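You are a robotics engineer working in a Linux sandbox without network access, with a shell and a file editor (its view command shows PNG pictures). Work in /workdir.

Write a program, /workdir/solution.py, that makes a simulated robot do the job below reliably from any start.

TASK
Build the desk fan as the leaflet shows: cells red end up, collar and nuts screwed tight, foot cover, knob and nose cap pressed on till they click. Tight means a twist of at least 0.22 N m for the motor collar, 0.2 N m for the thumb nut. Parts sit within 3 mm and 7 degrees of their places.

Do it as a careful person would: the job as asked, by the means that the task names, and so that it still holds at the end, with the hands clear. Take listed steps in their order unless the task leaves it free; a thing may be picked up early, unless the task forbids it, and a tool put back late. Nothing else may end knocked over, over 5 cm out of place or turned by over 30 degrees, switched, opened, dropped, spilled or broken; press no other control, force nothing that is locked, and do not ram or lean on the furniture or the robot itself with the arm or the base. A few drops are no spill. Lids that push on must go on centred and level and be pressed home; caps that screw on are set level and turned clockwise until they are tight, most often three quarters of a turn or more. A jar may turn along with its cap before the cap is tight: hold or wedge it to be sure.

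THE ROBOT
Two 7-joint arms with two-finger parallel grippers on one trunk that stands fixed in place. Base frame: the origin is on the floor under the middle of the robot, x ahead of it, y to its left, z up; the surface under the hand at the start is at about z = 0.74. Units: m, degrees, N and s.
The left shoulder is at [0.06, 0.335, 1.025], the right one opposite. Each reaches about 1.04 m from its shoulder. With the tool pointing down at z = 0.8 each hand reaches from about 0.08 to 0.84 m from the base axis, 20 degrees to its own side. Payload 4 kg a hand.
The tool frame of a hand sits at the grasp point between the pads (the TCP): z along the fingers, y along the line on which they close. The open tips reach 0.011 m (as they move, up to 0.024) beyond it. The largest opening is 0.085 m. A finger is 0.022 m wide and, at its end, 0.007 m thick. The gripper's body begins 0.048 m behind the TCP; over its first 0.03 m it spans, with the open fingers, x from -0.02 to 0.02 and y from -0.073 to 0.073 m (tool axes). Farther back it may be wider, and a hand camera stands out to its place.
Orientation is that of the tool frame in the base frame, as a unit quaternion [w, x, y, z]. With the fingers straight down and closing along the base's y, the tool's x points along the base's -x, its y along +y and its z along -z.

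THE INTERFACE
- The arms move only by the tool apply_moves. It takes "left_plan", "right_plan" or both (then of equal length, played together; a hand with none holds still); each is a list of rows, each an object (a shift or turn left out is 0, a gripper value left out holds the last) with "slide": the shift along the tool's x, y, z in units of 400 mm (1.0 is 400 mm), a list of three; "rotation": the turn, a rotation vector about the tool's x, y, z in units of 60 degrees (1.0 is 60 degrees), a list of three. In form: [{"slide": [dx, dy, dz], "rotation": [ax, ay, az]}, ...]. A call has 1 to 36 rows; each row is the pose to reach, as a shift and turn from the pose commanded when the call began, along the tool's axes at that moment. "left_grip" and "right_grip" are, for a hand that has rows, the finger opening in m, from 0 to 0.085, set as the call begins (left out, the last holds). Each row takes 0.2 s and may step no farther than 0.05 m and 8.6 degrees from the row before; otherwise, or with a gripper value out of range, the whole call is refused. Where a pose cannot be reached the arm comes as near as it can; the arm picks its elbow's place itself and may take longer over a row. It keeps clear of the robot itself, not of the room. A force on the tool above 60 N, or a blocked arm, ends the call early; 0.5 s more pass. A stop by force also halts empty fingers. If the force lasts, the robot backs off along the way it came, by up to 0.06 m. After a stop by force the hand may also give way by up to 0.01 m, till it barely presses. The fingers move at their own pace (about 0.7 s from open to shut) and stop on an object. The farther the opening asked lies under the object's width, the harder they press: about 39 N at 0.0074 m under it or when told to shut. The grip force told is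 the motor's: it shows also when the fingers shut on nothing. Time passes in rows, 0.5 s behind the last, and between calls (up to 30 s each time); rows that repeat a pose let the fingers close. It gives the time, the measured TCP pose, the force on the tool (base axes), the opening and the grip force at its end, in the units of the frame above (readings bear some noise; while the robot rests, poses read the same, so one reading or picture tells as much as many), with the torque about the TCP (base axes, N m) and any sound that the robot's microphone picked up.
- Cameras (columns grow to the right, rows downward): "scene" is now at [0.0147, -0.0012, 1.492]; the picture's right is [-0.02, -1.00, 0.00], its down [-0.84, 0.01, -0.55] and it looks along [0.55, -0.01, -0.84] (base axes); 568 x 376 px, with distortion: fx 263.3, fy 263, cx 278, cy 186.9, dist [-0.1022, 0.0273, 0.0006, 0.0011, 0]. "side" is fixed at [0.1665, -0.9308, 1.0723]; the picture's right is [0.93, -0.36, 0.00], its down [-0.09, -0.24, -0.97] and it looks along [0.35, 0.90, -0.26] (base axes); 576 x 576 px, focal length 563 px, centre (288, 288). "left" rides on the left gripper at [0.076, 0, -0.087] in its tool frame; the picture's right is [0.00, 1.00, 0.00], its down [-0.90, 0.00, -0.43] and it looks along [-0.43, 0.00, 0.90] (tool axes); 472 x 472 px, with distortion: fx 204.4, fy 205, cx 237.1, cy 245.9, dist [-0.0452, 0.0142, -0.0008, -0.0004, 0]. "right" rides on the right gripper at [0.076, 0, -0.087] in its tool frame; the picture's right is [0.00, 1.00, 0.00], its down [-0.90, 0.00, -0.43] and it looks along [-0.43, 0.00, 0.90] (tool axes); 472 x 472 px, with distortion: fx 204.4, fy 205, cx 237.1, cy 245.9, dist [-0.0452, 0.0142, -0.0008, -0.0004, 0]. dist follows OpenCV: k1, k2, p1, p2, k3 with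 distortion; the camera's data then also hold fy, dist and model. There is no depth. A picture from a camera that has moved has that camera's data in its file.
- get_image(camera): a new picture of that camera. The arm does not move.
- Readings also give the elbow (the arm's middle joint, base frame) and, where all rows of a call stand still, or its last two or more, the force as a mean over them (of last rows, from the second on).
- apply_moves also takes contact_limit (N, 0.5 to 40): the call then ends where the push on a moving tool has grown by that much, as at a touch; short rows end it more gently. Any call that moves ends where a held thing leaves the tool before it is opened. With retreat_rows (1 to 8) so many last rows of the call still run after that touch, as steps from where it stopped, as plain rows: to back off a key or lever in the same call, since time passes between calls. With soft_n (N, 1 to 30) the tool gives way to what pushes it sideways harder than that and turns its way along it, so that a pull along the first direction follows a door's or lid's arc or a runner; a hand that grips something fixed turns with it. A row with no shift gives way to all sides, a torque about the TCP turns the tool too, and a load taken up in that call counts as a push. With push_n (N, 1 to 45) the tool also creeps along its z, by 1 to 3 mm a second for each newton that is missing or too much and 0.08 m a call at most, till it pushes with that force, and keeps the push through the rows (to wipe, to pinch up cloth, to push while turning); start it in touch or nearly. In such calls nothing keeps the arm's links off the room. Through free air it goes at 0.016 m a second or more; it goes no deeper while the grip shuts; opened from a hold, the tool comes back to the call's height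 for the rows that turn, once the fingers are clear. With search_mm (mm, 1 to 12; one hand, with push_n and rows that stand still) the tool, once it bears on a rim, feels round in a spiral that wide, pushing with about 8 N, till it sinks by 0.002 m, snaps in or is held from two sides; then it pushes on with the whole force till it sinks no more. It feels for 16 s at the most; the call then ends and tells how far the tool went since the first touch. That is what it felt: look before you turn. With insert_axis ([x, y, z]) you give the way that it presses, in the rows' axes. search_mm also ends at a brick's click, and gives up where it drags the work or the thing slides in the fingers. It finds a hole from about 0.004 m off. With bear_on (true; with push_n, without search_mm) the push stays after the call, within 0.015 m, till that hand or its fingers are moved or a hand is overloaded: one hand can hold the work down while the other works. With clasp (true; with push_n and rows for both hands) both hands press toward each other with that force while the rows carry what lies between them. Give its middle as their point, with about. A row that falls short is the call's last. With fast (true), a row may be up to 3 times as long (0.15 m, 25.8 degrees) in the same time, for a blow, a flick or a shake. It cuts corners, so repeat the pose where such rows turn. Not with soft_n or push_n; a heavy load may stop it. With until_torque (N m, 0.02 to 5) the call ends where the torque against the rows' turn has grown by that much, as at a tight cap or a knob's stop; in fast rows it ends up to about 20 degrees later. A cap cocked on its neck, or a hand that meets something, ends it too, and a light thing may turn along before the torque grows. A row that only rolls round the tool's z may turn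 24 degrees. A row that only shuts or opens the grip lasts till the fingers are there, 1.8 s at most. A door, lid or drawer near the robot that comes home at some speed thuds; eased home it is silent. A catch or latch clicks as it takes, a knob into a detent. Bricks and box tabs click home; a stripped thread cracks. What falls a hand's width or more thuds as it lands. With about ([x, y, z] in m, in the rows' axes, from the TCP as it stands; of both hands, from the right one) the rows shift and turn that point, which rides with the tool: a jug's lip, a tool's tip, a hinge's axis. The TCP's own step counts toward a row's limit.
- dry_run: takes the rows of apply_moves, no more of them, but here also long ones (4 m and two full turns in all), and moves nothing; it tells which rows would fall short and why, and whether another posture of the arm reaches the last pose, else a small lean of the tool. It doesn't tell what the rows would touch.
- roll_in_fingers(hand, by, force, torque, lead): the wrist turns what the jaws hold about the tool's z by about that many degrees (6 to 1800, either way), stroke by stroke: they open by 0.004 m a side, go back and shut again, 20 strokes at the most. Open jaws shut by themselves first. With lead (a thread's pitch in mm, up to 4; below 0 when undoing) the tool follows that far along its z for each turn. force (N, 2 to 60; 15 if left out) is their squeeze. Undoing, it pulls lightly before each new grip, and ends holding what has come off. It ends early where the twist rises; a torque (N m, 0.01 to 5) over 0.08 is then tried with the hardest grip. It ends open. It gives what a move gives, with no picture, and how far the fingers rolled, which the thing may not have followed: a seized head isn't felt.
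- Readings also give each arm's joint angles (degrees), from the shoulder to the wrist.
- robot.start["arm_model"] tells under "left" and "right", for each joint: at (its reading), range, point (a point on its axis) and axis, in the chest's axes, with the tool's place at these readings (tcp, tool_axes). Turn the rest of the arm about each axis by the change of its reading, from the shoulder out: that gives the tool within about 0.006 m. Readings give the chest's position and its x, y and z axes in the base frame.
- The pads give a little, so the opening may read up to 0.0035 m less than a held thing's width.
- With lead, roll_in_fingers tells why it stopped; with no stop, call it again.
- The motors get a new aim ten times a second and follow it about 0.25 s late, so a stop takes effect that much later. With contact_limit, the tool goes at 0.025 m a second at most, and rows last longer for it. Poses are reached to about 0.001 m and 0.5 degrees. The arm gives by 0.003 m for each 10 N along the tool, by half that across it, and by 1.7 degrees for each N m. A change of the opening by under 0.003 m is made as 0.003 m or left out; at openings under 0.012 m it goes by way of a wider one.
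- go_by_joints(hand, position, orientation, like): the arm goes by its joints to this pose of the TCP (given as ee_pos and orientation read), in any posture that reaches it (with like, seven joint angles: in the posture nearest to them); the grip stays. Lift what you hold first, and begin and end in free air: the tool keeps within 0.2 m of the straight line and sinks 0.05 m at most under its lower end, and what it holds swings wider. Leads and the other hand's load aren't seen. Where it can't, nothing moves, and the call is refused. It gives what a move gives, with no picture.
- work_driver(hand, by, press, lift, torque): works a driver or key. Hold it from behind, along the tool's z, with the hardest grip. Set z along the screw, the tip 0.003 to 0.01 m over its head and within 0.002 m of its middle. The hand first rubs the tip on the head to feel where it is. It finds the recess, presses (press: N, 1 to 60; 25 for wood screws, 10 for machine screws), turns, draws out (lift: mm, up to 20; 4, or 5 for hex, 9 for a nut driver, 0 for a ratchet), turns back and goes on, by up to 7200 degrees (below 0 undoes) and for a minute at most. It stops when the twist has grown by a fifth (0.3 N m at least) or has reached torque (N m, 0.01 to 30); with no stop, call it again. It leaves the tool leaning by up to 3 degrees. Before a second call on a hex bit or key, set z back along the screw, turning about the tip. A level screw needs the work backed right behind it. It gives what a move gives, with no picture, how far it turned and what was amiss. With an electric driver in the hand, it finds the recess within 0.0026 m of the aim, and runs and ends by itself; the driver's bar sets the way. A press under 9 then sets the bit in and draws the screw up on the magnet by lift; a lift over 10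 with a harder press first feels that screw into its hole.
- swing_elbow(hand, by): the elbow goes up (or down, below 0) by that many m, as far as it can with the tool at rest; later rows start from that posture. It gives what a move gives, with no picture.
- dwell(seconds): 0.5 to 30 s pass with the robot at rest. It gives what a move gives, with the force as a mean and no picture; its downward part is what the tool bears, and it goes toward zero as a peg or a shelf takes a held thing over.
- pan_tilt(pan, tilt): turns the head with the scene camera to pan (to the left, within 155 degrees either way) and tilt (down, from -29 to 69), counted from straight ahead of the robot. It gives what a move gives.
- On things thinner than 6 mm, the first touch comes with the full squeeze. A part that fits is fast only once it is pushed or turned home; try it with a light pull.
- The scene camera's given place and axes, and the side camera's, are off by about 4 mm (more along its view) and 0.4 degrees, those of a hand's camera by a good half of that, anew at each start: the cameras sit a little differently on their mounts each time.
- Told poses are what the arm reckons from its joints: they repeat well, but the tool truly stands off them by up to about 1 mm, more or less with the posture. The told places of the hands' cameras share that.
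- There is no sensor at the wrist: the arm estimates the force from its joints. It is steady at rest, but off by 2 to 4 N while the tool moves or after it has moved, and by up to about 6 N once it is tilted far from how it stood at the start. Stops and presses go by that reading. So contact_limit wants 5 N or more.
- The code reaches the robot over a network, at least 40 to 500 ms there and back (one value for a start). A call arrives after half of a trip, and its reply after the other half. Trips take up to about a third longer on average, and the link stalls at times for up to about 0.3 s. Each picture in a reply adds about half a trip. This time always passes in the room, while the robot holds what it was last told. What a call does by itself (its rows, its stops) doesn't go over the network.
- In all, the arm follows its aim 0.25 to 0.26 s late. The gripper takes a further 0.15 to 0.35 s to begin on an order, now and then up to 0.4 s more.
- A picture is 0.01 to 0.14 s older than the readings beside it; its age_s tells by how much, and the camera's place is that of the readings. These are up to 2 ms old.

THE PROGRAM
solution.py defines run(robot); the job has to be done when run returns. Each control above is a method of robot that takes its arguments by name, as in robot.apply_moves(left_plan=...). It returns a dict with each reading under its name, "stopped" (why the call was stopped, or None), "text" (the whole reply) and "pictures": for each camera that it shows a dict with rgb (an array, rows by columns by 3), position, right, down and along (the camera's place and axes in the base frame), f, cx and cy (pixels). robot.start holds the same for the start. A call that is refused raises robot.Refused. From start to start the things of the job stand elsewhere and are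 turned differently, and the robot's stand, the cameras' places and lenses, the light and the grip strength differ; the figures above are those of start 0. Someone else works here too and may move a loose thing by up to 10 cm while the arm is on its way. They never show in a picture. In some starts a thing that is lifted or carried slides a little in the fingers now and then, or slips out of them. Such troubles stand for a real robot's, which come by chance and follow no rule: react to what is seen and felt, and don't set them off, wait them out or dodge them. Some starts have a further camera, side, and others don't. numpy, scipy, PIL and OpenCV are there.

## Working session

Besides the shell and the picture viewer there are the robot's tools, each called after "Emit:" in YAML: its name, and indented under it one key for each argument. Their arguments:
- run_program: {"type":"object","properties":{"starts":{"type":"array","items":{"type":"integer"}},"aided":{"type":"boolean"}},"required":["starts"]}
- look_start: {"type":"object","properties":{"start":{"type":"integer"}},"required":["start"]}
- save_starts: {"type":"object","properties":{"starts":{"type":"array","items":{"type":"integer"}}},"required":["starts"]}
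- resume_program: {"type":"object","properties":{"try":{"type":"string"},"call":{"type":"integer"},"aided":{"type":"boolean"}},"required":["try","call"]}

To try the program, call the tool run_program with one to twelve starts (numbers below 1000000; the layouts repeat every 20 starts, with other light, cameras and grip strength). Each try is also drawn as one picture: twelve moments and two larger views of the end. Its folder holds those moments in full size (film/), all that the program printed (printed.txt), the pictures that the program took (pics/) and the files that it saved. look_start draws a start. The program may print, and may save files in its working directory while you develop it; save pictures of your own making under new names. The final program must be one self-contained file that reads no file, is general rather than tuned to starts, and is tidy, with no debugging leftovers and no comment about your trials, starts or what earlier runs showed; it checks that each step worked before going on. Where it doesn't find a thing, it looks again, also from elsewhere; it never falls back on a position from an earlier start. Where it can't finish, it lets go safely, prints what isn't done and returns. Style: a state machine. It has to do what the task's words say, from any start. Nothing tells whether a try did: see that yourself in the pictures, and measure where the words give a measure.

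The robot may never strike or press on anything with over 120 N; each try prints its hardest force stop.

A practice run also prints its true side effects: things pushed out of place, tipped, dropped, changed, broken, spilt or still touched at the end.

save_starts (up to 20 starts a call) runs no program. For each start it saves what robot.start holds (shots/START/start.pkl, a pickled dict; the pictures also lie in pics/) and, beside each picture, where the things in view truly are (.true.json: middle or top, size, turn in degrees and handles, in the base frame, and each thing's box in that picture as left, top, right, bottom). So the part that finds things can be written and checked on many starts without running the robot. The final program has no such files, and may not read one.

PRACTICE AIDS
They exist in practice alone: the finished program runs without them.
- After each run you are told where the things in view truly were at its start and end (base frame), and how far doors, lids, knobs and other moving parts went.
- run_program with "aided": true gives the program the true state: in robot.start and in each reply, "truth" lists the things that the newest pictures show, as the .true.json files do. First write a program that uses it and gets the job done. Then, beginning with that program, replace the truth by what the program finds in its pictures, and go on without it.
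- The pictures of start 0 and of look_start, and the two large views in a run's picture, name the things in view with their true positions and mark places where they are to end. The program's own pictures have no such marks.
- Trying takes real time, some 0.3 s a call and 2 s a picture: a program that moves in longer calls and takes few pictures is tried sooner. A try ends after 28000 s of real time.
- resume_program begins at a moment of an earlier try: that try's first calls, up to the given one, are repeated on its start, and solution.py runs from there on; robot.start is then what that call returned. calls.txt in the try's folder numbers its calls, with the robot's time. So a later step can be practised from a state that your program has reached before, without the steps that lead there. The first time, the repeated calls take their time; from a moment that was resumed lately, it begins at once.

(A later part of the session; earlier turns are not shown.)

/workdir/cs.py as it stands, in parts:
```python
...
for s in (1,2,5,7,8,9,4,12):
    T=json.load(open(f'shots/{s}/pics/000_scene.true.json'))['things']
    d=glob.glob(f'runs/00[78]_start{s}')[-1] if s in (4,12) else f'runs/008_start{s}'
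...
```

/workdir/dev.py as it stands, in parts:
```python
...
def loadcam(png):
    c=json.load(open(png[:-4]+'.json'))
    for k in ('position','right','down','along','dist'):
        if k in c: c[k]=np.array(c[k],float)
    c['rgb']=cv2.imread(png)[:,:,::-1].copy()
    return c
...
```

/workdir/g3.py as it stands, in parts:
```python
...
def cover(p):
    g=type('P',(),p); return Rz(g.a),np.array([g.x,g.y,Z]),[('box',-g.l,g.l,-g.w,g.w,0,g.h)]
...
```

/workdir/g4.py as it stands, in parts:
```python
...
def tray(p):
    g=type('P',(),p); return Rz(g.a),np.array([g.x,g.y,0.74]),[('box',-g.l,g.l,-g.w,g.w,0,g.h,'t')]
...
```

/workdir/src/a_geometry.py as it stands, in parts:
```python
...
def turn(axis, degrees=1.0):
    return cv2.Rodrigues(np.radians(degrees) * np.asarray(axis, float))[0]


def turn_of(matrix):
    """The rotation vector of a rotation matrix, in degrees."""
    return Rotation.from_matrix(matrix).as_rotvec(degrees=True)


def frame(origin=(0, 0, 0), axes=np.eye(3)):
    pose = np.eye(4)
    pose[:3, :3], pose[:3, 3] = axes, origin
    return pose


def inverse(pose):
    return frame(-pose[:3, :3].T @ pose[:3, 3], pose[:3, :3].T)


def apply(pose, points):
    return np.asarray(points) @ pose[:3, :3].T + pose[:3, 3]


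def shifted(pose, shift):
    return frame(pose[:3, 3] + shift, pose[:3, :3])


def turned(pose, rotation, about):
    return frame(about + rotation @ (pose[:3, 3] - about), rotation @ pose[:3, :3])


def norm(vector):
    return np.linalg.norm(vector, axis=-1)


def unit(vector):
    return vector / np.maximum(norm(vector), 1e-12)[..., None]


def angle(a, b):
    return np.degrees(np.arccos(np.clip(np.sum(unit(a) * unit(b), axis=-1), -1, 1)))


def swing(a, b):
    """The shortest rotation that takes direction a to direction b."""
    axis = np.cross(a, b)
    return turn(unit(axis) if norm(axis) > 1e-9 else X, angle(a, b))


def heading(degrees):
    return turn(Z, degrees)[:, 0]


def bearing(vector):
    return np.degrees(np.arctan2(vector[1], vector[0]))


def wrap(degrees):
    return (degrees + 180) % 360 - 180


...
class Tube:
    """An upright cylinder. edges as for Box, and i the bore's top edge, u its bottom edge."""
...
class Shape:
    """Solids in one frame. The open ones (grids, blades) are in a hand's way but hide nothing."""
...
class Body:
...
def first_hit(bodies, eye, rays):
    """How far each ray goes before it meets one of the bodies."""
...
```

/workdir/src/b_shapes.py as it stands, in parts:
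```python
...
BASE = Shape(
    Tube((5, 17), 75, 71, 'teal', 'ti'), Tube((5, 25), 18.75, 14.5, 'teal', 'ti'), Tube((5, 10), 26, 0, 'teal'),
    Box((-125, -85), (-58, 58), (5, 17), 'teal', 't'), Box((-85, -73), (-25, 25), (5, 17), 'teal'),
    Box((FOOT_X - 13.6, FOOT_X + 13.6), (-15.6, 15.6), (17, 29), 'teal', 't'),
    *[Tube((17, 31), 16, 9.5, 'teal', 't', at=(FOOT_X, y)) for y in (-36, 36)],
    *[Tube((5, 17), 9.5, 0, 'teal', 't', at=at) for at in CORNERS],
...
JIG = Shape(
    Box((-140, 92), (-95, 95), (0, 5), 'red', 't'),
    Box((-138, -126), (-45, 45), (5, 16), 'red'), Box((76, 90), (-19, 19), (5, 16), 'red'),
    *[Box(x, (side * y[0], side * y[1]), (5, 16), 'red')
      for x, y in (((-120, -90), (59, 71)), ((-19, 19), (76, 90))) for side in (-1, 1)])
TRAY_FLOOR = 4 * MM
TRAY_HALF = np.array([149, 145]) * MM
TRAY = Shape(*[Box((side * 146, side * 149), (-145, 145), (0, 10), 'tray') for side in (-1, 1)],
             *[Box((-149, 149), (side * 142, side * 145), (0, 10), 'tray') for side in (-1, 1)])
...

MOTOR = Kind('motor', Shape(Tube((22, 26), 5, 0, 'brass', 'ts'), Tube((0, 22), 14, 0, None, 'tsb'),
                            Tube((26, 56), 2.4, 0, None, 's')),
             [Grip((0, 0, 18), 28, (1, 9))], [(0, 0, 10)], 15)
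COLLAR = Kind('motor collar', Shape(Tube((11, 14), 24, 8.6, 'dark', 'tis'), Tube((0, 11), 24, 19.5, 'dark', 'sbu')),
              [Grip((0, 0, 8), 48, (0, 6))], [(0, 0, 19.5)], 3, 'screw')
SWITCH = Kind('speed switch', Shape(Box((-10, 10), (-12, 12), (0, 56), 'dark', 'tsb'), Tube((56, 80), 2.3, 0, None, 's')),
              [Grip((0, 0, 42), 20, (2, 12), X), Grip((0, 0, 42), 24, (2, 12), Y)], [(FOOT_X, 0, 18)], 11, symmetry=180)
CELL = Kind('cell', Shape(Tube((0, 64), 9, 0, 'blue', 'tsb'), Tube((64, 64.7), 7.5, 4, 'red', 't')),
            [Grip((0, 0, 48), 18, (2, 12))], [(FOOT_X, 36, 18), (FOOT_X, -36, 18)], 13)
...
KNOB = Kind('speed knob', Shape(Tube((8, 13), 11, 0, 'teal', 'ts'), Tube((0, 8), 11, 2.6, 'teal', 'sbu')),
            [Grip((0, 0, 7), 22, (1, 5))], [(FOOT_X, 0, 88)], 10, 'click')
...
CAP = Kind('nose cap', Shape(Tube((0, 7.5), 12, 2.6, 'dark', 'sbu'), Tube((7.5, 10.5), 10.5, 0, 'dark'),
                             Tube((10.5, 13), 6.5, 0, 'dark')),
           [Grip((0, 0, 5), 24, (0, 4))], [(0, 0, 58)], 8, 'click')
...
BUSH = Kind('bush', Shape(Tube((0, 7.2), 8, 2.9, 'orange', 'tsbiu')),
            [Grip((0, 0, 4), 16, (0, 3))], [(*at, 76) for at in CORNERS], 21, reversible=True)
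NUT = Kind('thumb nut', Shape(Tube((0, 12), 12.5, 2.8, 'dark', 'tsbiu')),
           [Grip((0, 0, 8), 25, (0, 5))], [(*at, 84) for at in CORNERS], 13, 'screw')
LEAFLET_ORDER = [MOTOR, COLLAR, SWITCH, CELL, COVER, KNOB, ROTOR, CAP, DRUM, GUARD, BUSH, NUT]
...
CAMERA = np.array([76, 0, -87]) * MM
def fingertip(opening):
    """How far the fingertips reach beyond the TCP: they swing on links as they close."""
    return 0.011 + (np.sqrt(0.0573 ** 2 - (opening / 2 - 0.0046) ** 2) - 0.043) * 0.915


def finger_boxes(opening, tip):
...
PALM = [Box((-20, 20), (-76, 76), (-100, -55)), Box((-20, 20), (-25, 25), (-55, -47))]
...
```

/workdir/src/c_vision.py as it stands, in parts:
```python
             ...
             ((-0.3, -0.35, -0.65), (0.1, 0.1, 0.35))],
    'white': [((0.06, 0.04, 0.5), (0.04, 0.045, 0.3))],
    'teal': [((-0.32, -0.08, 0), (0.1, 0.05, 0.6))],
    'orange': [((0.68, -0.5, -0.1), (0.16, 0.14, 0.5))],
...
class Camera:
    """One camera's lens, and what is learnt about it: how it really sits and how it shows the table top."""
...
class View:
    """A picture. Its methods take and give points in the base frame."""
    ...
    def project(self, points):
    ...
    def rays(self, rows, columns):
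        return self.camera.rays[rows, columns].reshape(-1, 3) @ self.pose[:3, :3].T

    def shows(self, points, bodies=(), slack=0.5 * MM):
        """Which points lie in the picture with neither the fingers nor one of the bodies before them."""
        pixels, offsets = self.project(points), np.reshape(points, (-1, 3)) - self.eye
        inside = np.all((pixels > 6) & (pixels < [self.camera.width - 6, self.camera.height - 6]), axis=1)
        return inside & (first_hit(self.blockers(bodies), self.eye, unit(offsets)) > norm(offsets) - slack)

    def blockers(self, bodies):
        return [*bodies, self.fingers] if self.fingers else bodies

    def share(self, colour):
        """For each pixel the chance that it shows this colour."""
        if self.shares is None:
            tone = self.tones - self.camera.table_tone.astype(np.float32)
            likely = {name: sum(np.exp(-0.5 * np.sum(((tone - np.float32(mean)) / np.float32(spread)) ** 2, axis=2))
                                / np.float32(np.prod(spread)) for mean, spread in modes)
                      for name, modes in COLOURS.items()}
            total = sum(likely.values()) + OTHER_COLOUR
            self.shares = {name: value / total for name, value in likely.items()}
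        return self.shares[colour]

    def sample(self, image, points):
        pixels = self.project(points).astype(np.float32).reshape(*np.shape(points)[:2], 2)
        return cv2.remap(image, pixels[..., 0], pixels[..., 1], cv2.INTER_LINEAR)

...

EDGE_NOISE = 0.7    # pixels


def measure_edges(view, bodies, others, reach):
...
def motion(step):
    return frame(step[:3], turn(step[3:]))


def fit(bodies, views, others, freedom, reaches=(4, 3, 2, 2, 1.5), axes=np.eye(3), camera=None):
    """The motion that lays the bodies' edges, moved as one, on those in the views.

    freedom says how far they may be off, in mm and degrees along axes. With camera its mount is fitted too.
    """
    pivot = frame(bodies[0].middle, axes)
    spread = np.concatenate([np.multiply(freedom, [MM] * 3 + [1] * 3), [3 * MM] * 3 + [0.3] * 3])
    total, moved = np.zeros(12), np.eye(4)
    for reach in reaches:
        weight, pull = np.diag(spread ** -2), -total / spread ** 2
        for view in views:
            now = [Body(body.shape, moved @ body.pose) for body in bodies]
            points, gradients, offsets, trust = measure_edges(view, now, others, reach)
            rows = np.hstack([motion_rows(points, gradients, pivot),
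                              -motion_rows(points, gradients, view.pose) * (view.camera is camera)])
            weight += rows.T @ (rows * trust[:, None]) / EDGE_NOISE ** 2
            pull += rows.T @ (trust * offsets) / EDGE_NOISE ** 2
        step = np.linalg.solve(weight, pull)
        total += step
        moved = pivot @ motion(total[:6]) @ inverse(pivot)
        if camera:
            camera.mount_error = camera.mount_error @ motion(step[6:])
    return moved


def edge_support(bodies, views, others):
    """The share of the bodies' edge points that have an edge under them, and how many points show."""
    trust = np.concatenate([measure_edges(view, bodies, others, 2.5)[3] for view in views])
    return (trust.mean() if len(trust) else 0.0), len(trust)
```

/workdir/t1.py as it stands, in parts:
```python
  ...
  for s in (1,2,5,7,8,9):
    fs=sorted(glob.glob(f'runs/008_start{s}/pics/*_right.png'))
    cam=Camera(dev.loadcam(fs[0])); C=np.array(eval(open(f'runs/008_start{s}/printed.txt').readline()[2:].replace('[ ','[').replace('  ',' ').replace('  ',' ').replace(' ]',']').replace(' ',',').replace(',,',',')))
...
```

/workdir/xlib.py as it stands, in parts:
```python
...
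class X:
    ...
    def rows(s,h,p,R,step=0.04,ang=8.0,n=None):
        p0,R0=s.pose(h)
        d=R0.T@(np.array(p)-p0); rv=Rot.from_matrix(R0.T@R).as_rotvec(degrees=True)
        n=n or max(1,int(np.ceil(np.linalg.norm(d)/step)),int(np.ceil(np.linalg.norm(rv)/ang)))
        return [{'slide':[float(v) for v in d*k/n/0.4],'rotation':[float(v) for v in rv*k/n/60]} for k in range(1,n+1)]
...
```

View /workdir/v/a.png

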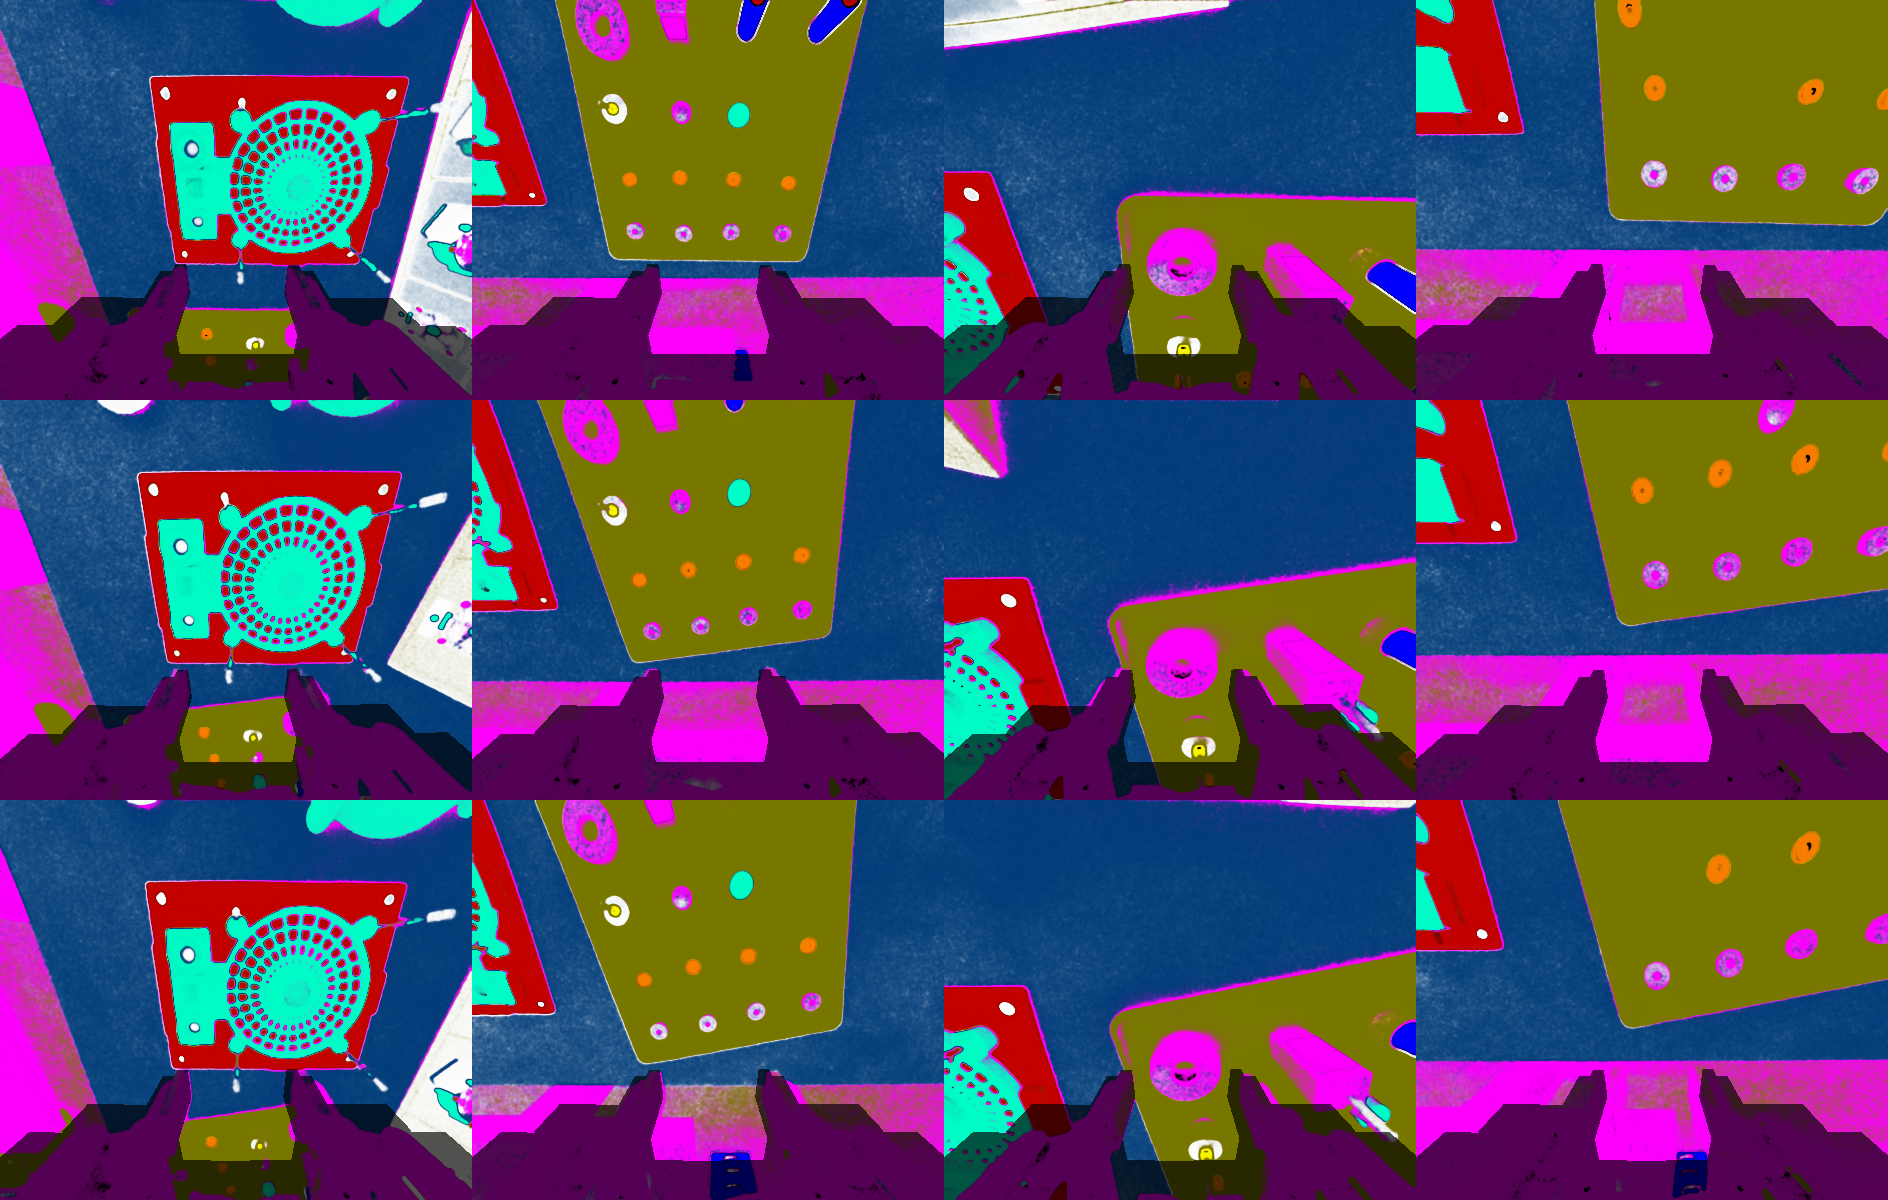

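```bash
cd /workdir; python - <<'E'
s=open('src/c_vision.py').read()
s=s.replace("""    'white': [((0.06, 0.04, 0.5), (0.04, 0.045, 0.3))],
""","""    'grey': [((0.08, 0.03, -0.1), (0.032, 0.04, 0.13))],
    'white': [((0.06, 0.04, 0.55), (0.04, 0.045, 0.25))],
""")
s=s.replace("""for name, value in likely.items()}
""","""for name, value in likely.items()}
            dark, grey, white = (self.shares[name] for name in ('dark', 'grey', 'white'))
            self.shares.update(dark=dark + grey, white=white + grey, steel=dark + grey + white)
""")
s=s.replace("""EDGE_NOISE = 0.7    # pixels
""","""EDGE_NOISE = 0.7    # pixels
EDGE_COUNT = 80     # more edge points of one picture tell no more than so many
""")
s=s.replace("""            weight += rows.T @ (rows * trust[:, None]) / EDGE_NOISE ** 2
            pull += rows.T @ (trust * offsets) / EDGE_NOISE ** 2
""","""            trust = trust * EDGE_COUNT / max(EDGE_COUNT, trust.sum()) / EDGE_NOISE ** 2
            weight += rows.T @ (rows * trust[:, None])
            pull += rows.T @ (trust * offsets)
""")
s+='''

# ---------------------------------------------------------------- matching a shape's colours to pictures

class Patch:
    """The pixels of a view round a point, on which a kind of part is tried in many poses."""

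    def __init__(self, view, kind, point, radius, others):
        distance = norm(point - view.eye)
        corners = view.project(point + radius * np.array(list(itertools.product((-1, 1), repeat=3))))
        low = np.clip(corners.min(axis=0), 4, None).astype(int)
        high = np.clip(corners.max(axis=0), None, [view.camera.width - 4, view.camera.height - 4]).astype(int)
        high = np.maximum(high, low)
        stride = max(1, int(max(high - low) / 70))
        window = slice(low[1], high[1], stride), slice(low[0], high[0], stride)
        self.eye, self.rays, self.size = view.eye, view.rays(*window), view.rgb[window].shape[:2]
        self.shape, self.solids = kind.shape, (*kind.shape.solids, *kind.shape.open_solids)
        self.shares = np.array([view.share(solid.colour)[window].ravel() if solid.colour else np.full(len(self.rays), np.nan)
                                for solid in self.solids])
        self.blocked = first_hit(view.blockers(others), self.eye, self.rays)
        own = self.solids[kind.mark].colour
        alike = [body for body in others if any(solid.colour == own for solid in body.shape.solids)]
        self.stray = self.shares[kind.mark] * (self.blocked > distance) * np.isinf(first_hit(alike, self.eye, self.rays))
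        rim = max(1, round(min(0.4 * kind.shape.radius, 0.012) / distance * view.camera.matrix[0, 0] / stride))
        self.rim = cv2.getStructuringElement(cv2.MORPH_ELLIPSE, (2 * rim + 1, 2 * rim + 1))
        self.stride = stride

    def tally(self, pose):
        """The pixels that have the colour which the pose gives them, and those that it covers or should cover."""
        if not len(self.rays):
            return np.zeros(2)
        hits = self.shape.hits(pose, self.eye, self.rays, self.solids)
        nearest = hits.min(axis=0)
        covered = np.isfinite(nearest)
        shown = np.flatnonzero(nearest < self.blocked)
        shares = self.shares[hits[:, shown].argmin(axis=0), shown]
        around = cv2.dilate(covered.reshape(self.size).astype(np.uint8), self.rim).ravel() > covered
        return np.array([np.nansum(shares), np.isfinite(shares).sum() + self.stray[around].sum()]) * self.stride ** 2


def colour_match(patches, pose):
    right, counted = sum(patch.tally(pose) for patch in patches)
    return right / (counted + 12 * len(patches))


def climb(patches, pose, kind):
    """The pose nearby that matches the colours best."""
    best = colour_match(patches, pose)
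    for scale in (1, 0.5, 0.25):
        sizes = [scale * min(0.3 * kind.shape.radius, 0.008)] * 3 + [scale * min(16, 0.5 / kind.shape.radius)] * 3
        for step in [*np.diag(sizes)] * 2:
            for sign in (1, -1):
                for _ in range(4):
                    pivot = frame(apply(pose, kind.shape.middle))
                    tried = pivot @ motion(sign * step) @ inverse(pivot) @ pose
                    match = colour_match(patches, tried)
                    if match < best + 0.002:
                        break
                    best, pose = match, tried
    return pose


def top_view(views, colour, points, bodies=()):
    """For a grid of points the share of the colour in the views that show them, nan where none does."""
    total, count = np.zeros(points.shape[:2]), np.zeros(points.shape[:2])
    alike = [body for body in bodies if any(solid.colour == colour for solid in body.shape.solids)]
    for view in views:
        shown = view.shows(points, bodies)
        shown &= np.isinf(first_hit(alike, view.eye, unit(points.reshape(-1, 3) - view.eye)))
        shown = shown.reshape(count.shape)
        total += shown * np.sqrt(view.sample(view.share(colour), points))
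        count += shown
    return (total / np.where(count, count, np.nan)) ** 2


def blobs(mask, points, least):
    """The rectangles round the mask's blobs, the largest first, without what is narrower than least."""
    size = max(1, round(least / norm(points[0, 1, :2] - points[0, 0, :2])))
    mask = cv2.morphologyEx(mask.astype(np.uint8), cv2.MORPH_OPEN, cv2.getStructuringElement(cv2.MORPH_ELLIPSE, (size | 1,) * 2))
    count, labels = cv2.connectedComponents(mask)
    found = [cv2.minAreaRect(points[labels == label][:, :2].astype(np.float32) / MM) for label in range(1, count)]
    found = [(np.array(middle) * MM, np.array(sides) * MM, yaw) for middle, sides, yaw in found]
    return sorted(found, key=lambda blob: -np.prod(blob[1]))


def level_grid(low, high, height, gap):
    x, y = np.meshgrid(np.arange(low[0], high[0], gap), np.arange(low[1], high[1], gap))
    return np.dstack([x, y, np.full(x.shape, height)])
'''
open('src/c_vision.py','w').write(s)
s=open('src/b_shapes.py').read()
s=s.replace("Tube((0, 22), 14, 0, None, 'tsb'),\n                            Tube((26, 56), 2.4, 0, None, 's')","Tube((0, 22), 14, 0, 'steel', 'tsb'),\n                            Tube((26, 56), 2.4, 0, 'steel', 's')")
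open('src/b_shapes.py','w').write(s)
E
cat > src/d_bench.py <<'E'


# ---------------------------------------------------------------- the bench as far as it is known

TABLE_HEIGHT = 0.74
FIXED = 1e-4
LYING_FLAT = (4, 4, 0.7, 0.2, 0.2, 5)     # the freedom of a fit: mm and degrees
LYING_ANYHOW = (4, 4, 4, 8, 8, 8)
LEAST_MERIT = 0.3


@dataclass(eq=False)
class Part(Body):
    """pose is None while the part is lost or in a hand."""
    kind: Kind = None
    seat: int = None                # the seat that it is in
    last_seen: np.ndarray = None
    disturbed: bool = False         # it may lie any way up
    tries: int = 0


@dataclass
class Sighting:
    pose: np.ndarray
    colour: float
    edges: float
    merit: float


class Bench:
    def __init__(self):
        self.base, self.jig, self.tray = Body(BASE), Body(JIG), Body(TRAY)
        self.fixtures = []
        self.parts = [Part(kind.shape, kind=kind) for kind in LEAFLET_ORDER for _ in kind.seats]
        self.table = TABLE_HEIGHT
        self.outline = None     # of all that stood on the table at the start

    def bodies(self, *without):
        return [body for body in (self.base, self.jig, self.tray, *self.fixtures, *self.parts)
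                if body.pose is not None and body not in without]

    def assembly(self):
        return [self.base, *[part for part in self.parts if part.seat is not None]]

    def seat(self, kind, number):
        return self.base.pose @ frame(kind.seats[number])

    def cloud(self, *without):
        return np.vstack([apply(body.pose, body.shape.cloud) for body in self.bodies(*without)])

    def floor(self, points):
        """The height of the table or the tray under the points."""
        if self.tray.pose is None:
            return np.full(np.shape(points)[:-1], self.table)
        return self.table + TRAY_FLOOR * np.all(abs(apply(inverse(self.tray.pose), points)[..., :2]) < TRAY_HALF, axis=-1)

    def ground(self, low, high, gap, *without):
        """A grid of points on whatever is uppermost."""
        points = level_grid(low, high, self.table, gap)
        tops = np.full(points.shape[:2], 0.0)
        cloud = self.cloud(*without)
        cells = np.round((cloud[:, :2] - low) / gap).astype(int)
        inside = np.all((cells >= 0) & (cells < tops.shape[::-1]), axis=1)
        np.maximum.at(tops, (cells[inside, 1], cells[inside, 0]), cloud[inside, 2])
        points[..., 2] = np.maximum(self.floor(points), cv2.morphologyEx(tops, cv2.MORPH_CLOSE, np.ones((3, 3))))
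        return points

    def lies_flat(self, kind, pose):
        """The pose set flat on the table or tray, or None if it is not that way."""
        up = min(face_ups(kind, pose), key=lambda up: angle(pose[:3, :3] @ up, Z))
        middle = apply(pose, kind.shape.middle)
        flat = turned(pose, swing(pose[:3, :3] @ up, Z), middle)
        gap = apply(flat, kind.shape.corners)[:, 2].min() - self.floor(middle)
        if abs(gap) < 2.5 * MM and np.radians(angle(pose[:3, :3] @ up, Z)) * kind.shape.radius < 3 * MM:
            return shifted(flat, -gap * Z)
        return None

    def sighting(self, part, pose, views, patches=None):
        """How well the views bear out the part in this pose."""
        body, others = Body(part.shape, pose), self.bodies(part)
        patches = patches or [Patch(view, part.kind, body.middle, 1.3 * part.shape.radius, others) for view in views]
        colour, (edges, _) = colour_match(patches, pose), edge_support([body], views, others)
        return Sighting(pose, colour, edges, colour * edges)

    def refine(self, part, pose, views, patches=None):
        """The sighting that edge fits give from this pose: flat on the ground if the pictures allow it."""
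        others = self.bodies(part)
        pose = fit([Body(part.shape, pose)], views, others, LYING_ANYHOW, (5, 4, 3, 2, 2, 1.5)) @ pose
        found = self.sighting(part, pose, views, patches)
        flat = self.lies_flat(part.kind, pose)
        if flat is not None:
            flat = fit([Body(part.shape, flat)], views, others, LYING_FLAT, (3, 2, 1.5)) @ flat
            resting = self.sighting(part, flat, views, patches)
            resting.merit *= 1.15
            found = max(found, resting, key=lambda sighting: sighting.merit)
        return found

    def identify(self, part, point, views, upright=False):
        """The best sighting of the part, any way up, with its mark over this point of the ground."""
        kind, others = part.kind, self.bodies(part)
        mark = kind.shape.solids[kind.mark].corners.mean(axis=0)
        reach = norm(kind.shape.corners - mark).max()
        patches = [Patch(view, kind, point + 0.4 * reach * Z, 1.15 * reach + 0.006, others) for view in views]
        trials = []
        for up in trial_ups(kind)[:1 if upright else None]:
            poses = []
            for yaw in np.arange(0, (kind.symmetry or 1) if abs(up[2]) == 1 else 360, min(15, 0.6 / kind.shape.radius)):
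                axes = turn(Z, yaw) @ swing(up, Z)
                lowest = (kind.shape.corners @ axes[2]).min()
                poses.append(frame(point - axes @ mark * (1, 1, 0) - lowest * Z, axes))
            poses.sort(key=lambda pose: -colour_match(patches, pose))
            trials += [poses[0], *[turned(poses[0], turn(Z, 180), point)] * int(abs(up[2]) < 0.1)]
        found = [self.refine(part, climb(patches, pose, kind), views, patches) for pose in trials]
        return max(found, key=lambda sighting: sighting.merit)

    def clues(self, part, views, low, high):
        """Points of the ground between low and high over which an unexplained blob may be the part's mark."""
        mark = part.shape.solids[part.kind.mark]
        size = np.sort(np.ptp(mark.corners, axis=0))
        hollow = getattr(mark, 'bore', 0) > 0.8 * size[2] / 2
        ground = self.ground(low, high, 2 * MM, part)
        found = []
        for height in {mark.corners[:, 2].mean(), min(np.ptp(part.shape.corners, axis=0)) / 2}:
            mask = top_view(views, mark.colour, ground + height * Z, self.bodies(part)) > 0.55
            for middle, sides, _ in blobs(mask, ground, 0 if hollow else min(0.5 * size[0], 0.012)):
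                if 0.5 * size[1] < max(sides) + 2 * MM < 2.6 * part.shape.radius \
                        and all(norm(point[:2] - middle) > 0.4 * size[1] for point in found):
                    column, row = np.round((middle - low) / (2 * MM)).astype(int)
                    found.append(np.append(middle, np.median(ground[max(0, row - 2):row + 3, max(0, column - 2):column + 3, 2])))
        return found

    def search(self, part, views, low, high, upright=False):
        """All sightings of the part in the views, the best first."""
        found = [self.identify(part, point, views, upright) for point in self.clues(part, views, low, high)]
        return sorted(found, key=lambda sighting: -sighting.merit)


def face_ups(kind, pose):
    """The part's own directions that may point up when it rests, near this pose."""
    if kind.symmetry == 180:
        return [X, -X, Y, -Y, Z, -Z]
    return [Z, -Z, heading(bearing(pose[2, :2]))]


def trial_ups(kind):
    ups = [Z] if kind.reversible else [Z, -Z]
    if kind.symmetry == 180:
        return [*ups, X, Y, turn(Y, 30) @ Z, turn(X, 30) @ Z]
    return [*ups, turn(Y, 25) @ Z, *[X, turn(Y, 60) @ Z] * int(kind.shape.radius < 0.05)]
E
cat > t2.py <<'E'
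import glob,json,time,sys
for f in sorted(glob.glob('src/[abcd]_*.py')): exec(open(f).read())
import dev
np.set_printoptions(suppress=True,linewidth=170,precision=2)
def mkview(cam,f,w=0.06):
    p=dev.loadcam(f); v=View(cam,p)
    Rm=np.array([[0,1,0],[-0.902,0,-0.4317],[-0.4317,0,0.902]]).T
    tool=v.told@inverse(frame(CAMERA,Rm)); v.fingers=Body(Shape(*finger_boxes(w,fingertip(w)),*PALM),tool); return v
for s in (1,5,9,7):
    fs=sorted(glob.glob(f'runs/008_start{s}/pics/*_right.png'))
    cam=Camera(dev.loadcam(fs[0])); vs=[mkview(cam,f) for f in fs[1:4]]; t=time.time(); b=Bench()
    g=level_grid((0.3,-0.4),(0.9,0.2),0.745,0.002)
    mid,sides,yaw=blobs(top_view(vs,'red',g)>0.5,g,0.006)[0]; 
    yaw=wrap(2*(yaw+90*(sides[0]<sides[1])))/2
    b.jig.pose=frame([*mid,.74],turn(Z,yaw))@frame([0.024,0,0]); b.base.pose=b.jig.pose.copy(); 
    b.base.pose=fit([b.base],vs,[b.jig],(3,3,.7,FIXED,FIXED,1),(6,5,4,3,3,2,2,1.5,1.5),camera=cam)@b.base.pose
    print(s,mid,sides*1e3,yaw,b.base.pose[:3,3]*1e3,turn_of(b.base.pose[:3,:3]),cam.mount_error[:3,3]*1e3,turn_of(cam.mount_error[:3,:3]),edge_support([b.base],vs,[b.jig]))
    C=b.base.pose[:3,3]; v=vs[1]; T=v.sample(v.tones,level_grid(C[:2]-.2,C[:2]+.15,.74,.004)).reshape(-1,3); k=(abs(T[:,0]+.05)<.08)&(abs(T[:,1]-.01)<.09)&(T[:,2]>4); cam.table_tone=np.median(T[k],0)
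    vs=[mkview(cam,fs[4]),mkview(cam,fs[5],0.042),mkview(cam,fs[3])]
    g=level_grid((0.2,-0.8),(0.95,0.0),0.747,0.002)
    mid,sides,yaw=blobs(top_view(vs,'tray',g)>0.5,g,0.01)[0]; print('tray',mid,sides,yaw)
    yaw=wrap(4*yaw)/4; b.tray.pose=frame([*mid,.74],turn(Z,yaw))
    T=json.load(open(f'shots/{s}/pics/000_scene.true.json'))['things']
    for kind in (BUSH,KNOB,CELL,MOTOR,SWITCH,COLLAR,NUT,CAP):
        ps=[p for p in b.parts if p.kind is kind]; t=time.time()
        r=b.search(ps[0],vs,mid-.17,mid+.17,upright=s!=7)
        print(' ',kind.name,round(time.time()-t,1),'|'.join(f'{(x.pose[:3,3]*1e3).round().astype(int)} t{angle(x.pose[:3,2],Z):.0f} {x.colour:.2f} {x.edges:.2f}' for x in r[:6]))
        for p,x in zip(ps,r): p.pose=x.pose
E
python t2.py
```

```text
1 [ 0.51 -0.09] [ 78. 186.] -90.0 [ 509.01 -113.14  740.01] [  0.    0.  -89.9] [-0.18 -1.01 -0.34] [-0.28  0.03  0.01] (np.float64(0.13082489180613768), 2813)
tray [ 0.54 -0.41] [0.3  0.31] 89.1815185546875
  bush 0.3 [ 500 -512  745] t0 0.73 0.80|[ 505 -309  744] t0 0.70 0.77|[ 504 -371  747] t53 0.74 0.61|[ 503 -440  745] t34 0.73 0.54
  speed knob 0.3 [ 574 -443  743] t0 0.81 0.59
  cell 0.5 [ 648 -519  744] t0 0.86 0.75|[ 642 -512  762] t3 0.81 0.76|[ 644 -445  759] t1 0.82 0.75
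  motor 0.4 [ 578 -309  744] t0 0.66 0.59
  speed switch 2.1 [ 647 -380  744] t0 0.78 0.70|[ 425 -304  730] t36 0.50 0.39|[ 429 -371  733] t19 0.59 0.33|[ 436 -437  756] t23 0.50 0.29|[ 419 -307  724] t34 0.52 0.27|[ 422 -527  734] t50 0.54 0.25
  motor collar 1.9 [ 647 -308  744] t0 0.84 0.73|[ 424 -432  751] t70 0.51 0.31|[ 411 -296  717] t100 0.46 0.30|[ 656 -307  719] t2 0.65 0.19|[ 420 -379  737] t66 0.41 0.24|[ 425 -518  731] t56 0.41 0.22
  thumb nut 0.4 [ 433 -512  745] t0 0.73 0.75|[ 436 -305  746] t21 0.73 0.60|[ 433 -371  741] t33 0.74 0.58|[ 432 -437  753] t60 0.76 0.50|[ 576 -382  738] t16 0.72 0.50
  nose cap 0.4 [ 577 -379  747] t19 0.80 0.93|[ 357 -502  742] t32 0.27 0.75
5 [ 0.51 -0.04] [190.08  77.94] 88.83085632324219 [506.04 -15.29 739.92] [ 0.    0.   88.78] [ 1.14  0.06 -1.66] [-0.2  -0.13 -0.08] (np.float64(0.13103851080558288), 2727)
tray [ 0.56 -0.35] [0.31 0.3 ] 8.702223777770996
  bush 0.3 [ 539 -458  748] t5 0.74 0.82|[ 531 -388  748] t1 0.71 0.80|[ 510 -259  748] t15 0.72 0.74|[ 519 -319  750] t53 0.74 0.56
  speed knob 0.3 [ 600 -379  748] t2 0.84 0.57
  cell 0.4 [ 669 -370  762] t6 0.80 0.82|[ 679 -390  729] t5 0.74 0.35
  motor 0.4 [ 581 -247  749] t2 0.64 0.55
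  speed switch 1.7 [ 425 -267  727] t37 0.53 0.34|[ 666 -304  741] t8 0.75 0.23|[ 457 -498  728] t51 0.57 0.31|[ 448 -336  742] t13 0.60 0.27|[ 461 -487  734] t50 0.56 0.23|[ 451 -407  714] t19 0.51 0.25
  motor collar 1.4 [ 649 -234  749] t1 0.85 0.61|[ 457 -323  748] t50 0.67 0.28|[ 435 -341  741] t70 0.52 0.31|[ 673 -310  762] t75 0.68 0.21|[ 470 -396  740] t68 0.68 0.21|[ 451 -392  750] t63 0.45 0.27
  thumb nut 0.3 [ 473 -470  747] t1 0.77 0.73|[ 464 -398  747] t2 0.77 0.71|[ 450 -338  751] t42 0.81 0.50|[ 592 -318  742] t15 0.74 0.41
  nose cap 0.2 
9 [ 0.46 -0.19] [ 82.53 197.03] -87.51048493385315 [ 457.91 -215.46  739.91] [  0.    0.  -87.7] [-0.52  0.69 -1.44] [-0.08  0.18  0.13] (np.float64(0.1157119331988132), 2747)
tray [ 0.52 -0.51] [0.31 0.3 ] 11.415841102600098
  bush 0.3 [ 465 -421  751] t11 0.72 0.85|[ 504 -619  751] t4 0.75 0.79|[ 490 -548  752] t39 0.74 0.57|[ 477 -481  753] t50 0.76 0.55
  speed knob 0.3 [ 560 -537  750] t3 0.84 0.53
  cell 0.4 [ 631 -526  761] t5 0.91 0.75|[ 639 -541  735] t9 0.88 0.39
  motor 0.4 [ 535 -405  749] t2 0.63 0.50
  speed switch 1.7 [ 622 -460  742] t5 0.70 0.30|[ 384 -433  735] t34 0.51 0.33|[ 415 -568  735] t28 0.47 0.29|[ 404 -501  747] t6 0.51 0.26|[ 392 -433  745] t27 0.54 0.24|[ 432 -645  745] t33 0.45 0.28
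  motor collar 0.9 [ 604 -387  750] t14 0.85 0.59|[ 393 -495  751] t46 0.40 0.26|[ 392 -444  746] t51 0.47 0.21|[ 450 -639  754] t49 0.36 0.24|[ 419 -559  751] t63 0.39 0.16|[ 559 -666  721] t58 0.16 0.15
  thumb nut 0.4 [ 438 -635  750] t2 0.71 0.68|[ 427 -561  754] t18 0.74 0.51|[ 411 -499  753] t20 0.69 0.50|[ 550 -473  744] t0 0.70 0.40|[ 399 -437  752] t38 0.73 0.43
  nose cap 0.3 [ 400 -435  754] t15 0.77 0.75
7 [ 0.56 -0.19] [ 78.9  189.91] -88.21008944511414 [ 556.23 -212.42  739.88] [ -0.     0.   -87.66] [-1.06  0.34 -2.25] [-0.08  0.19  0.14] (np.float64(0.13100235137516103), 2736)
tray [ 0.65 -0.45] [0.31 0.3 ] 0.5906391739845276
  bush 1.0 [ 613 -556  747] t2 0.73 0.84|[ 613 -355  747] t5 0.75 0.79|[ 616 -419  747] t10 0.73 0.79|[ 616 -486  747] t4 0.70 0.81
  speed knob 0.7 [ 685 -487  745] t0 0.81 0.61
  cell 1.5 [ 754 -555  762] t4 0.75 0.82|[ 755 -488  760] t1 0.76 0.80|[ 754 -554  759] t23 0.76 0.80
  motor 1.4 [ 687 -353  744] t0 0.69 0.59
  speed switch 12.0 [ 756 -423  745] t0 0.81 0.71|[ 529 -416  718] t22 0.66 0.51|[ 542 -492  741] t23 0.60 0.50|[ 529 -580  731] t50 0.58 0.37|[ 539 -566  743] t51 0.54 0.32|[ 572 -356  789] t142 0.48 0.29
  motor collar 7.0 [ 755 -351  747] t2 0.86 0.80|[ 534 -479  747] t65 0.47 0.32|[ 535 -430  753] t94 0.39 0.30|[ 548 -366  759] t69 0.46 0.23|[ 537 -551  755] t61 0.41 0.25|[ 504 -540  755] t61 0.13 0.72
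  thumb nut 1.7 [ 546 -558  747] t2 0.78 0.77|[ 546 -355  747] t2 0.78 0.73|[ 542 -421  742] t16 0.75 0.62|[ 549 -489  749] t35 0.77 0.56|[ 686 -426  740] t16 0.76 0.51
  nose cap 0.6 [ 686 -424  748] t29 0.84 0.94
```

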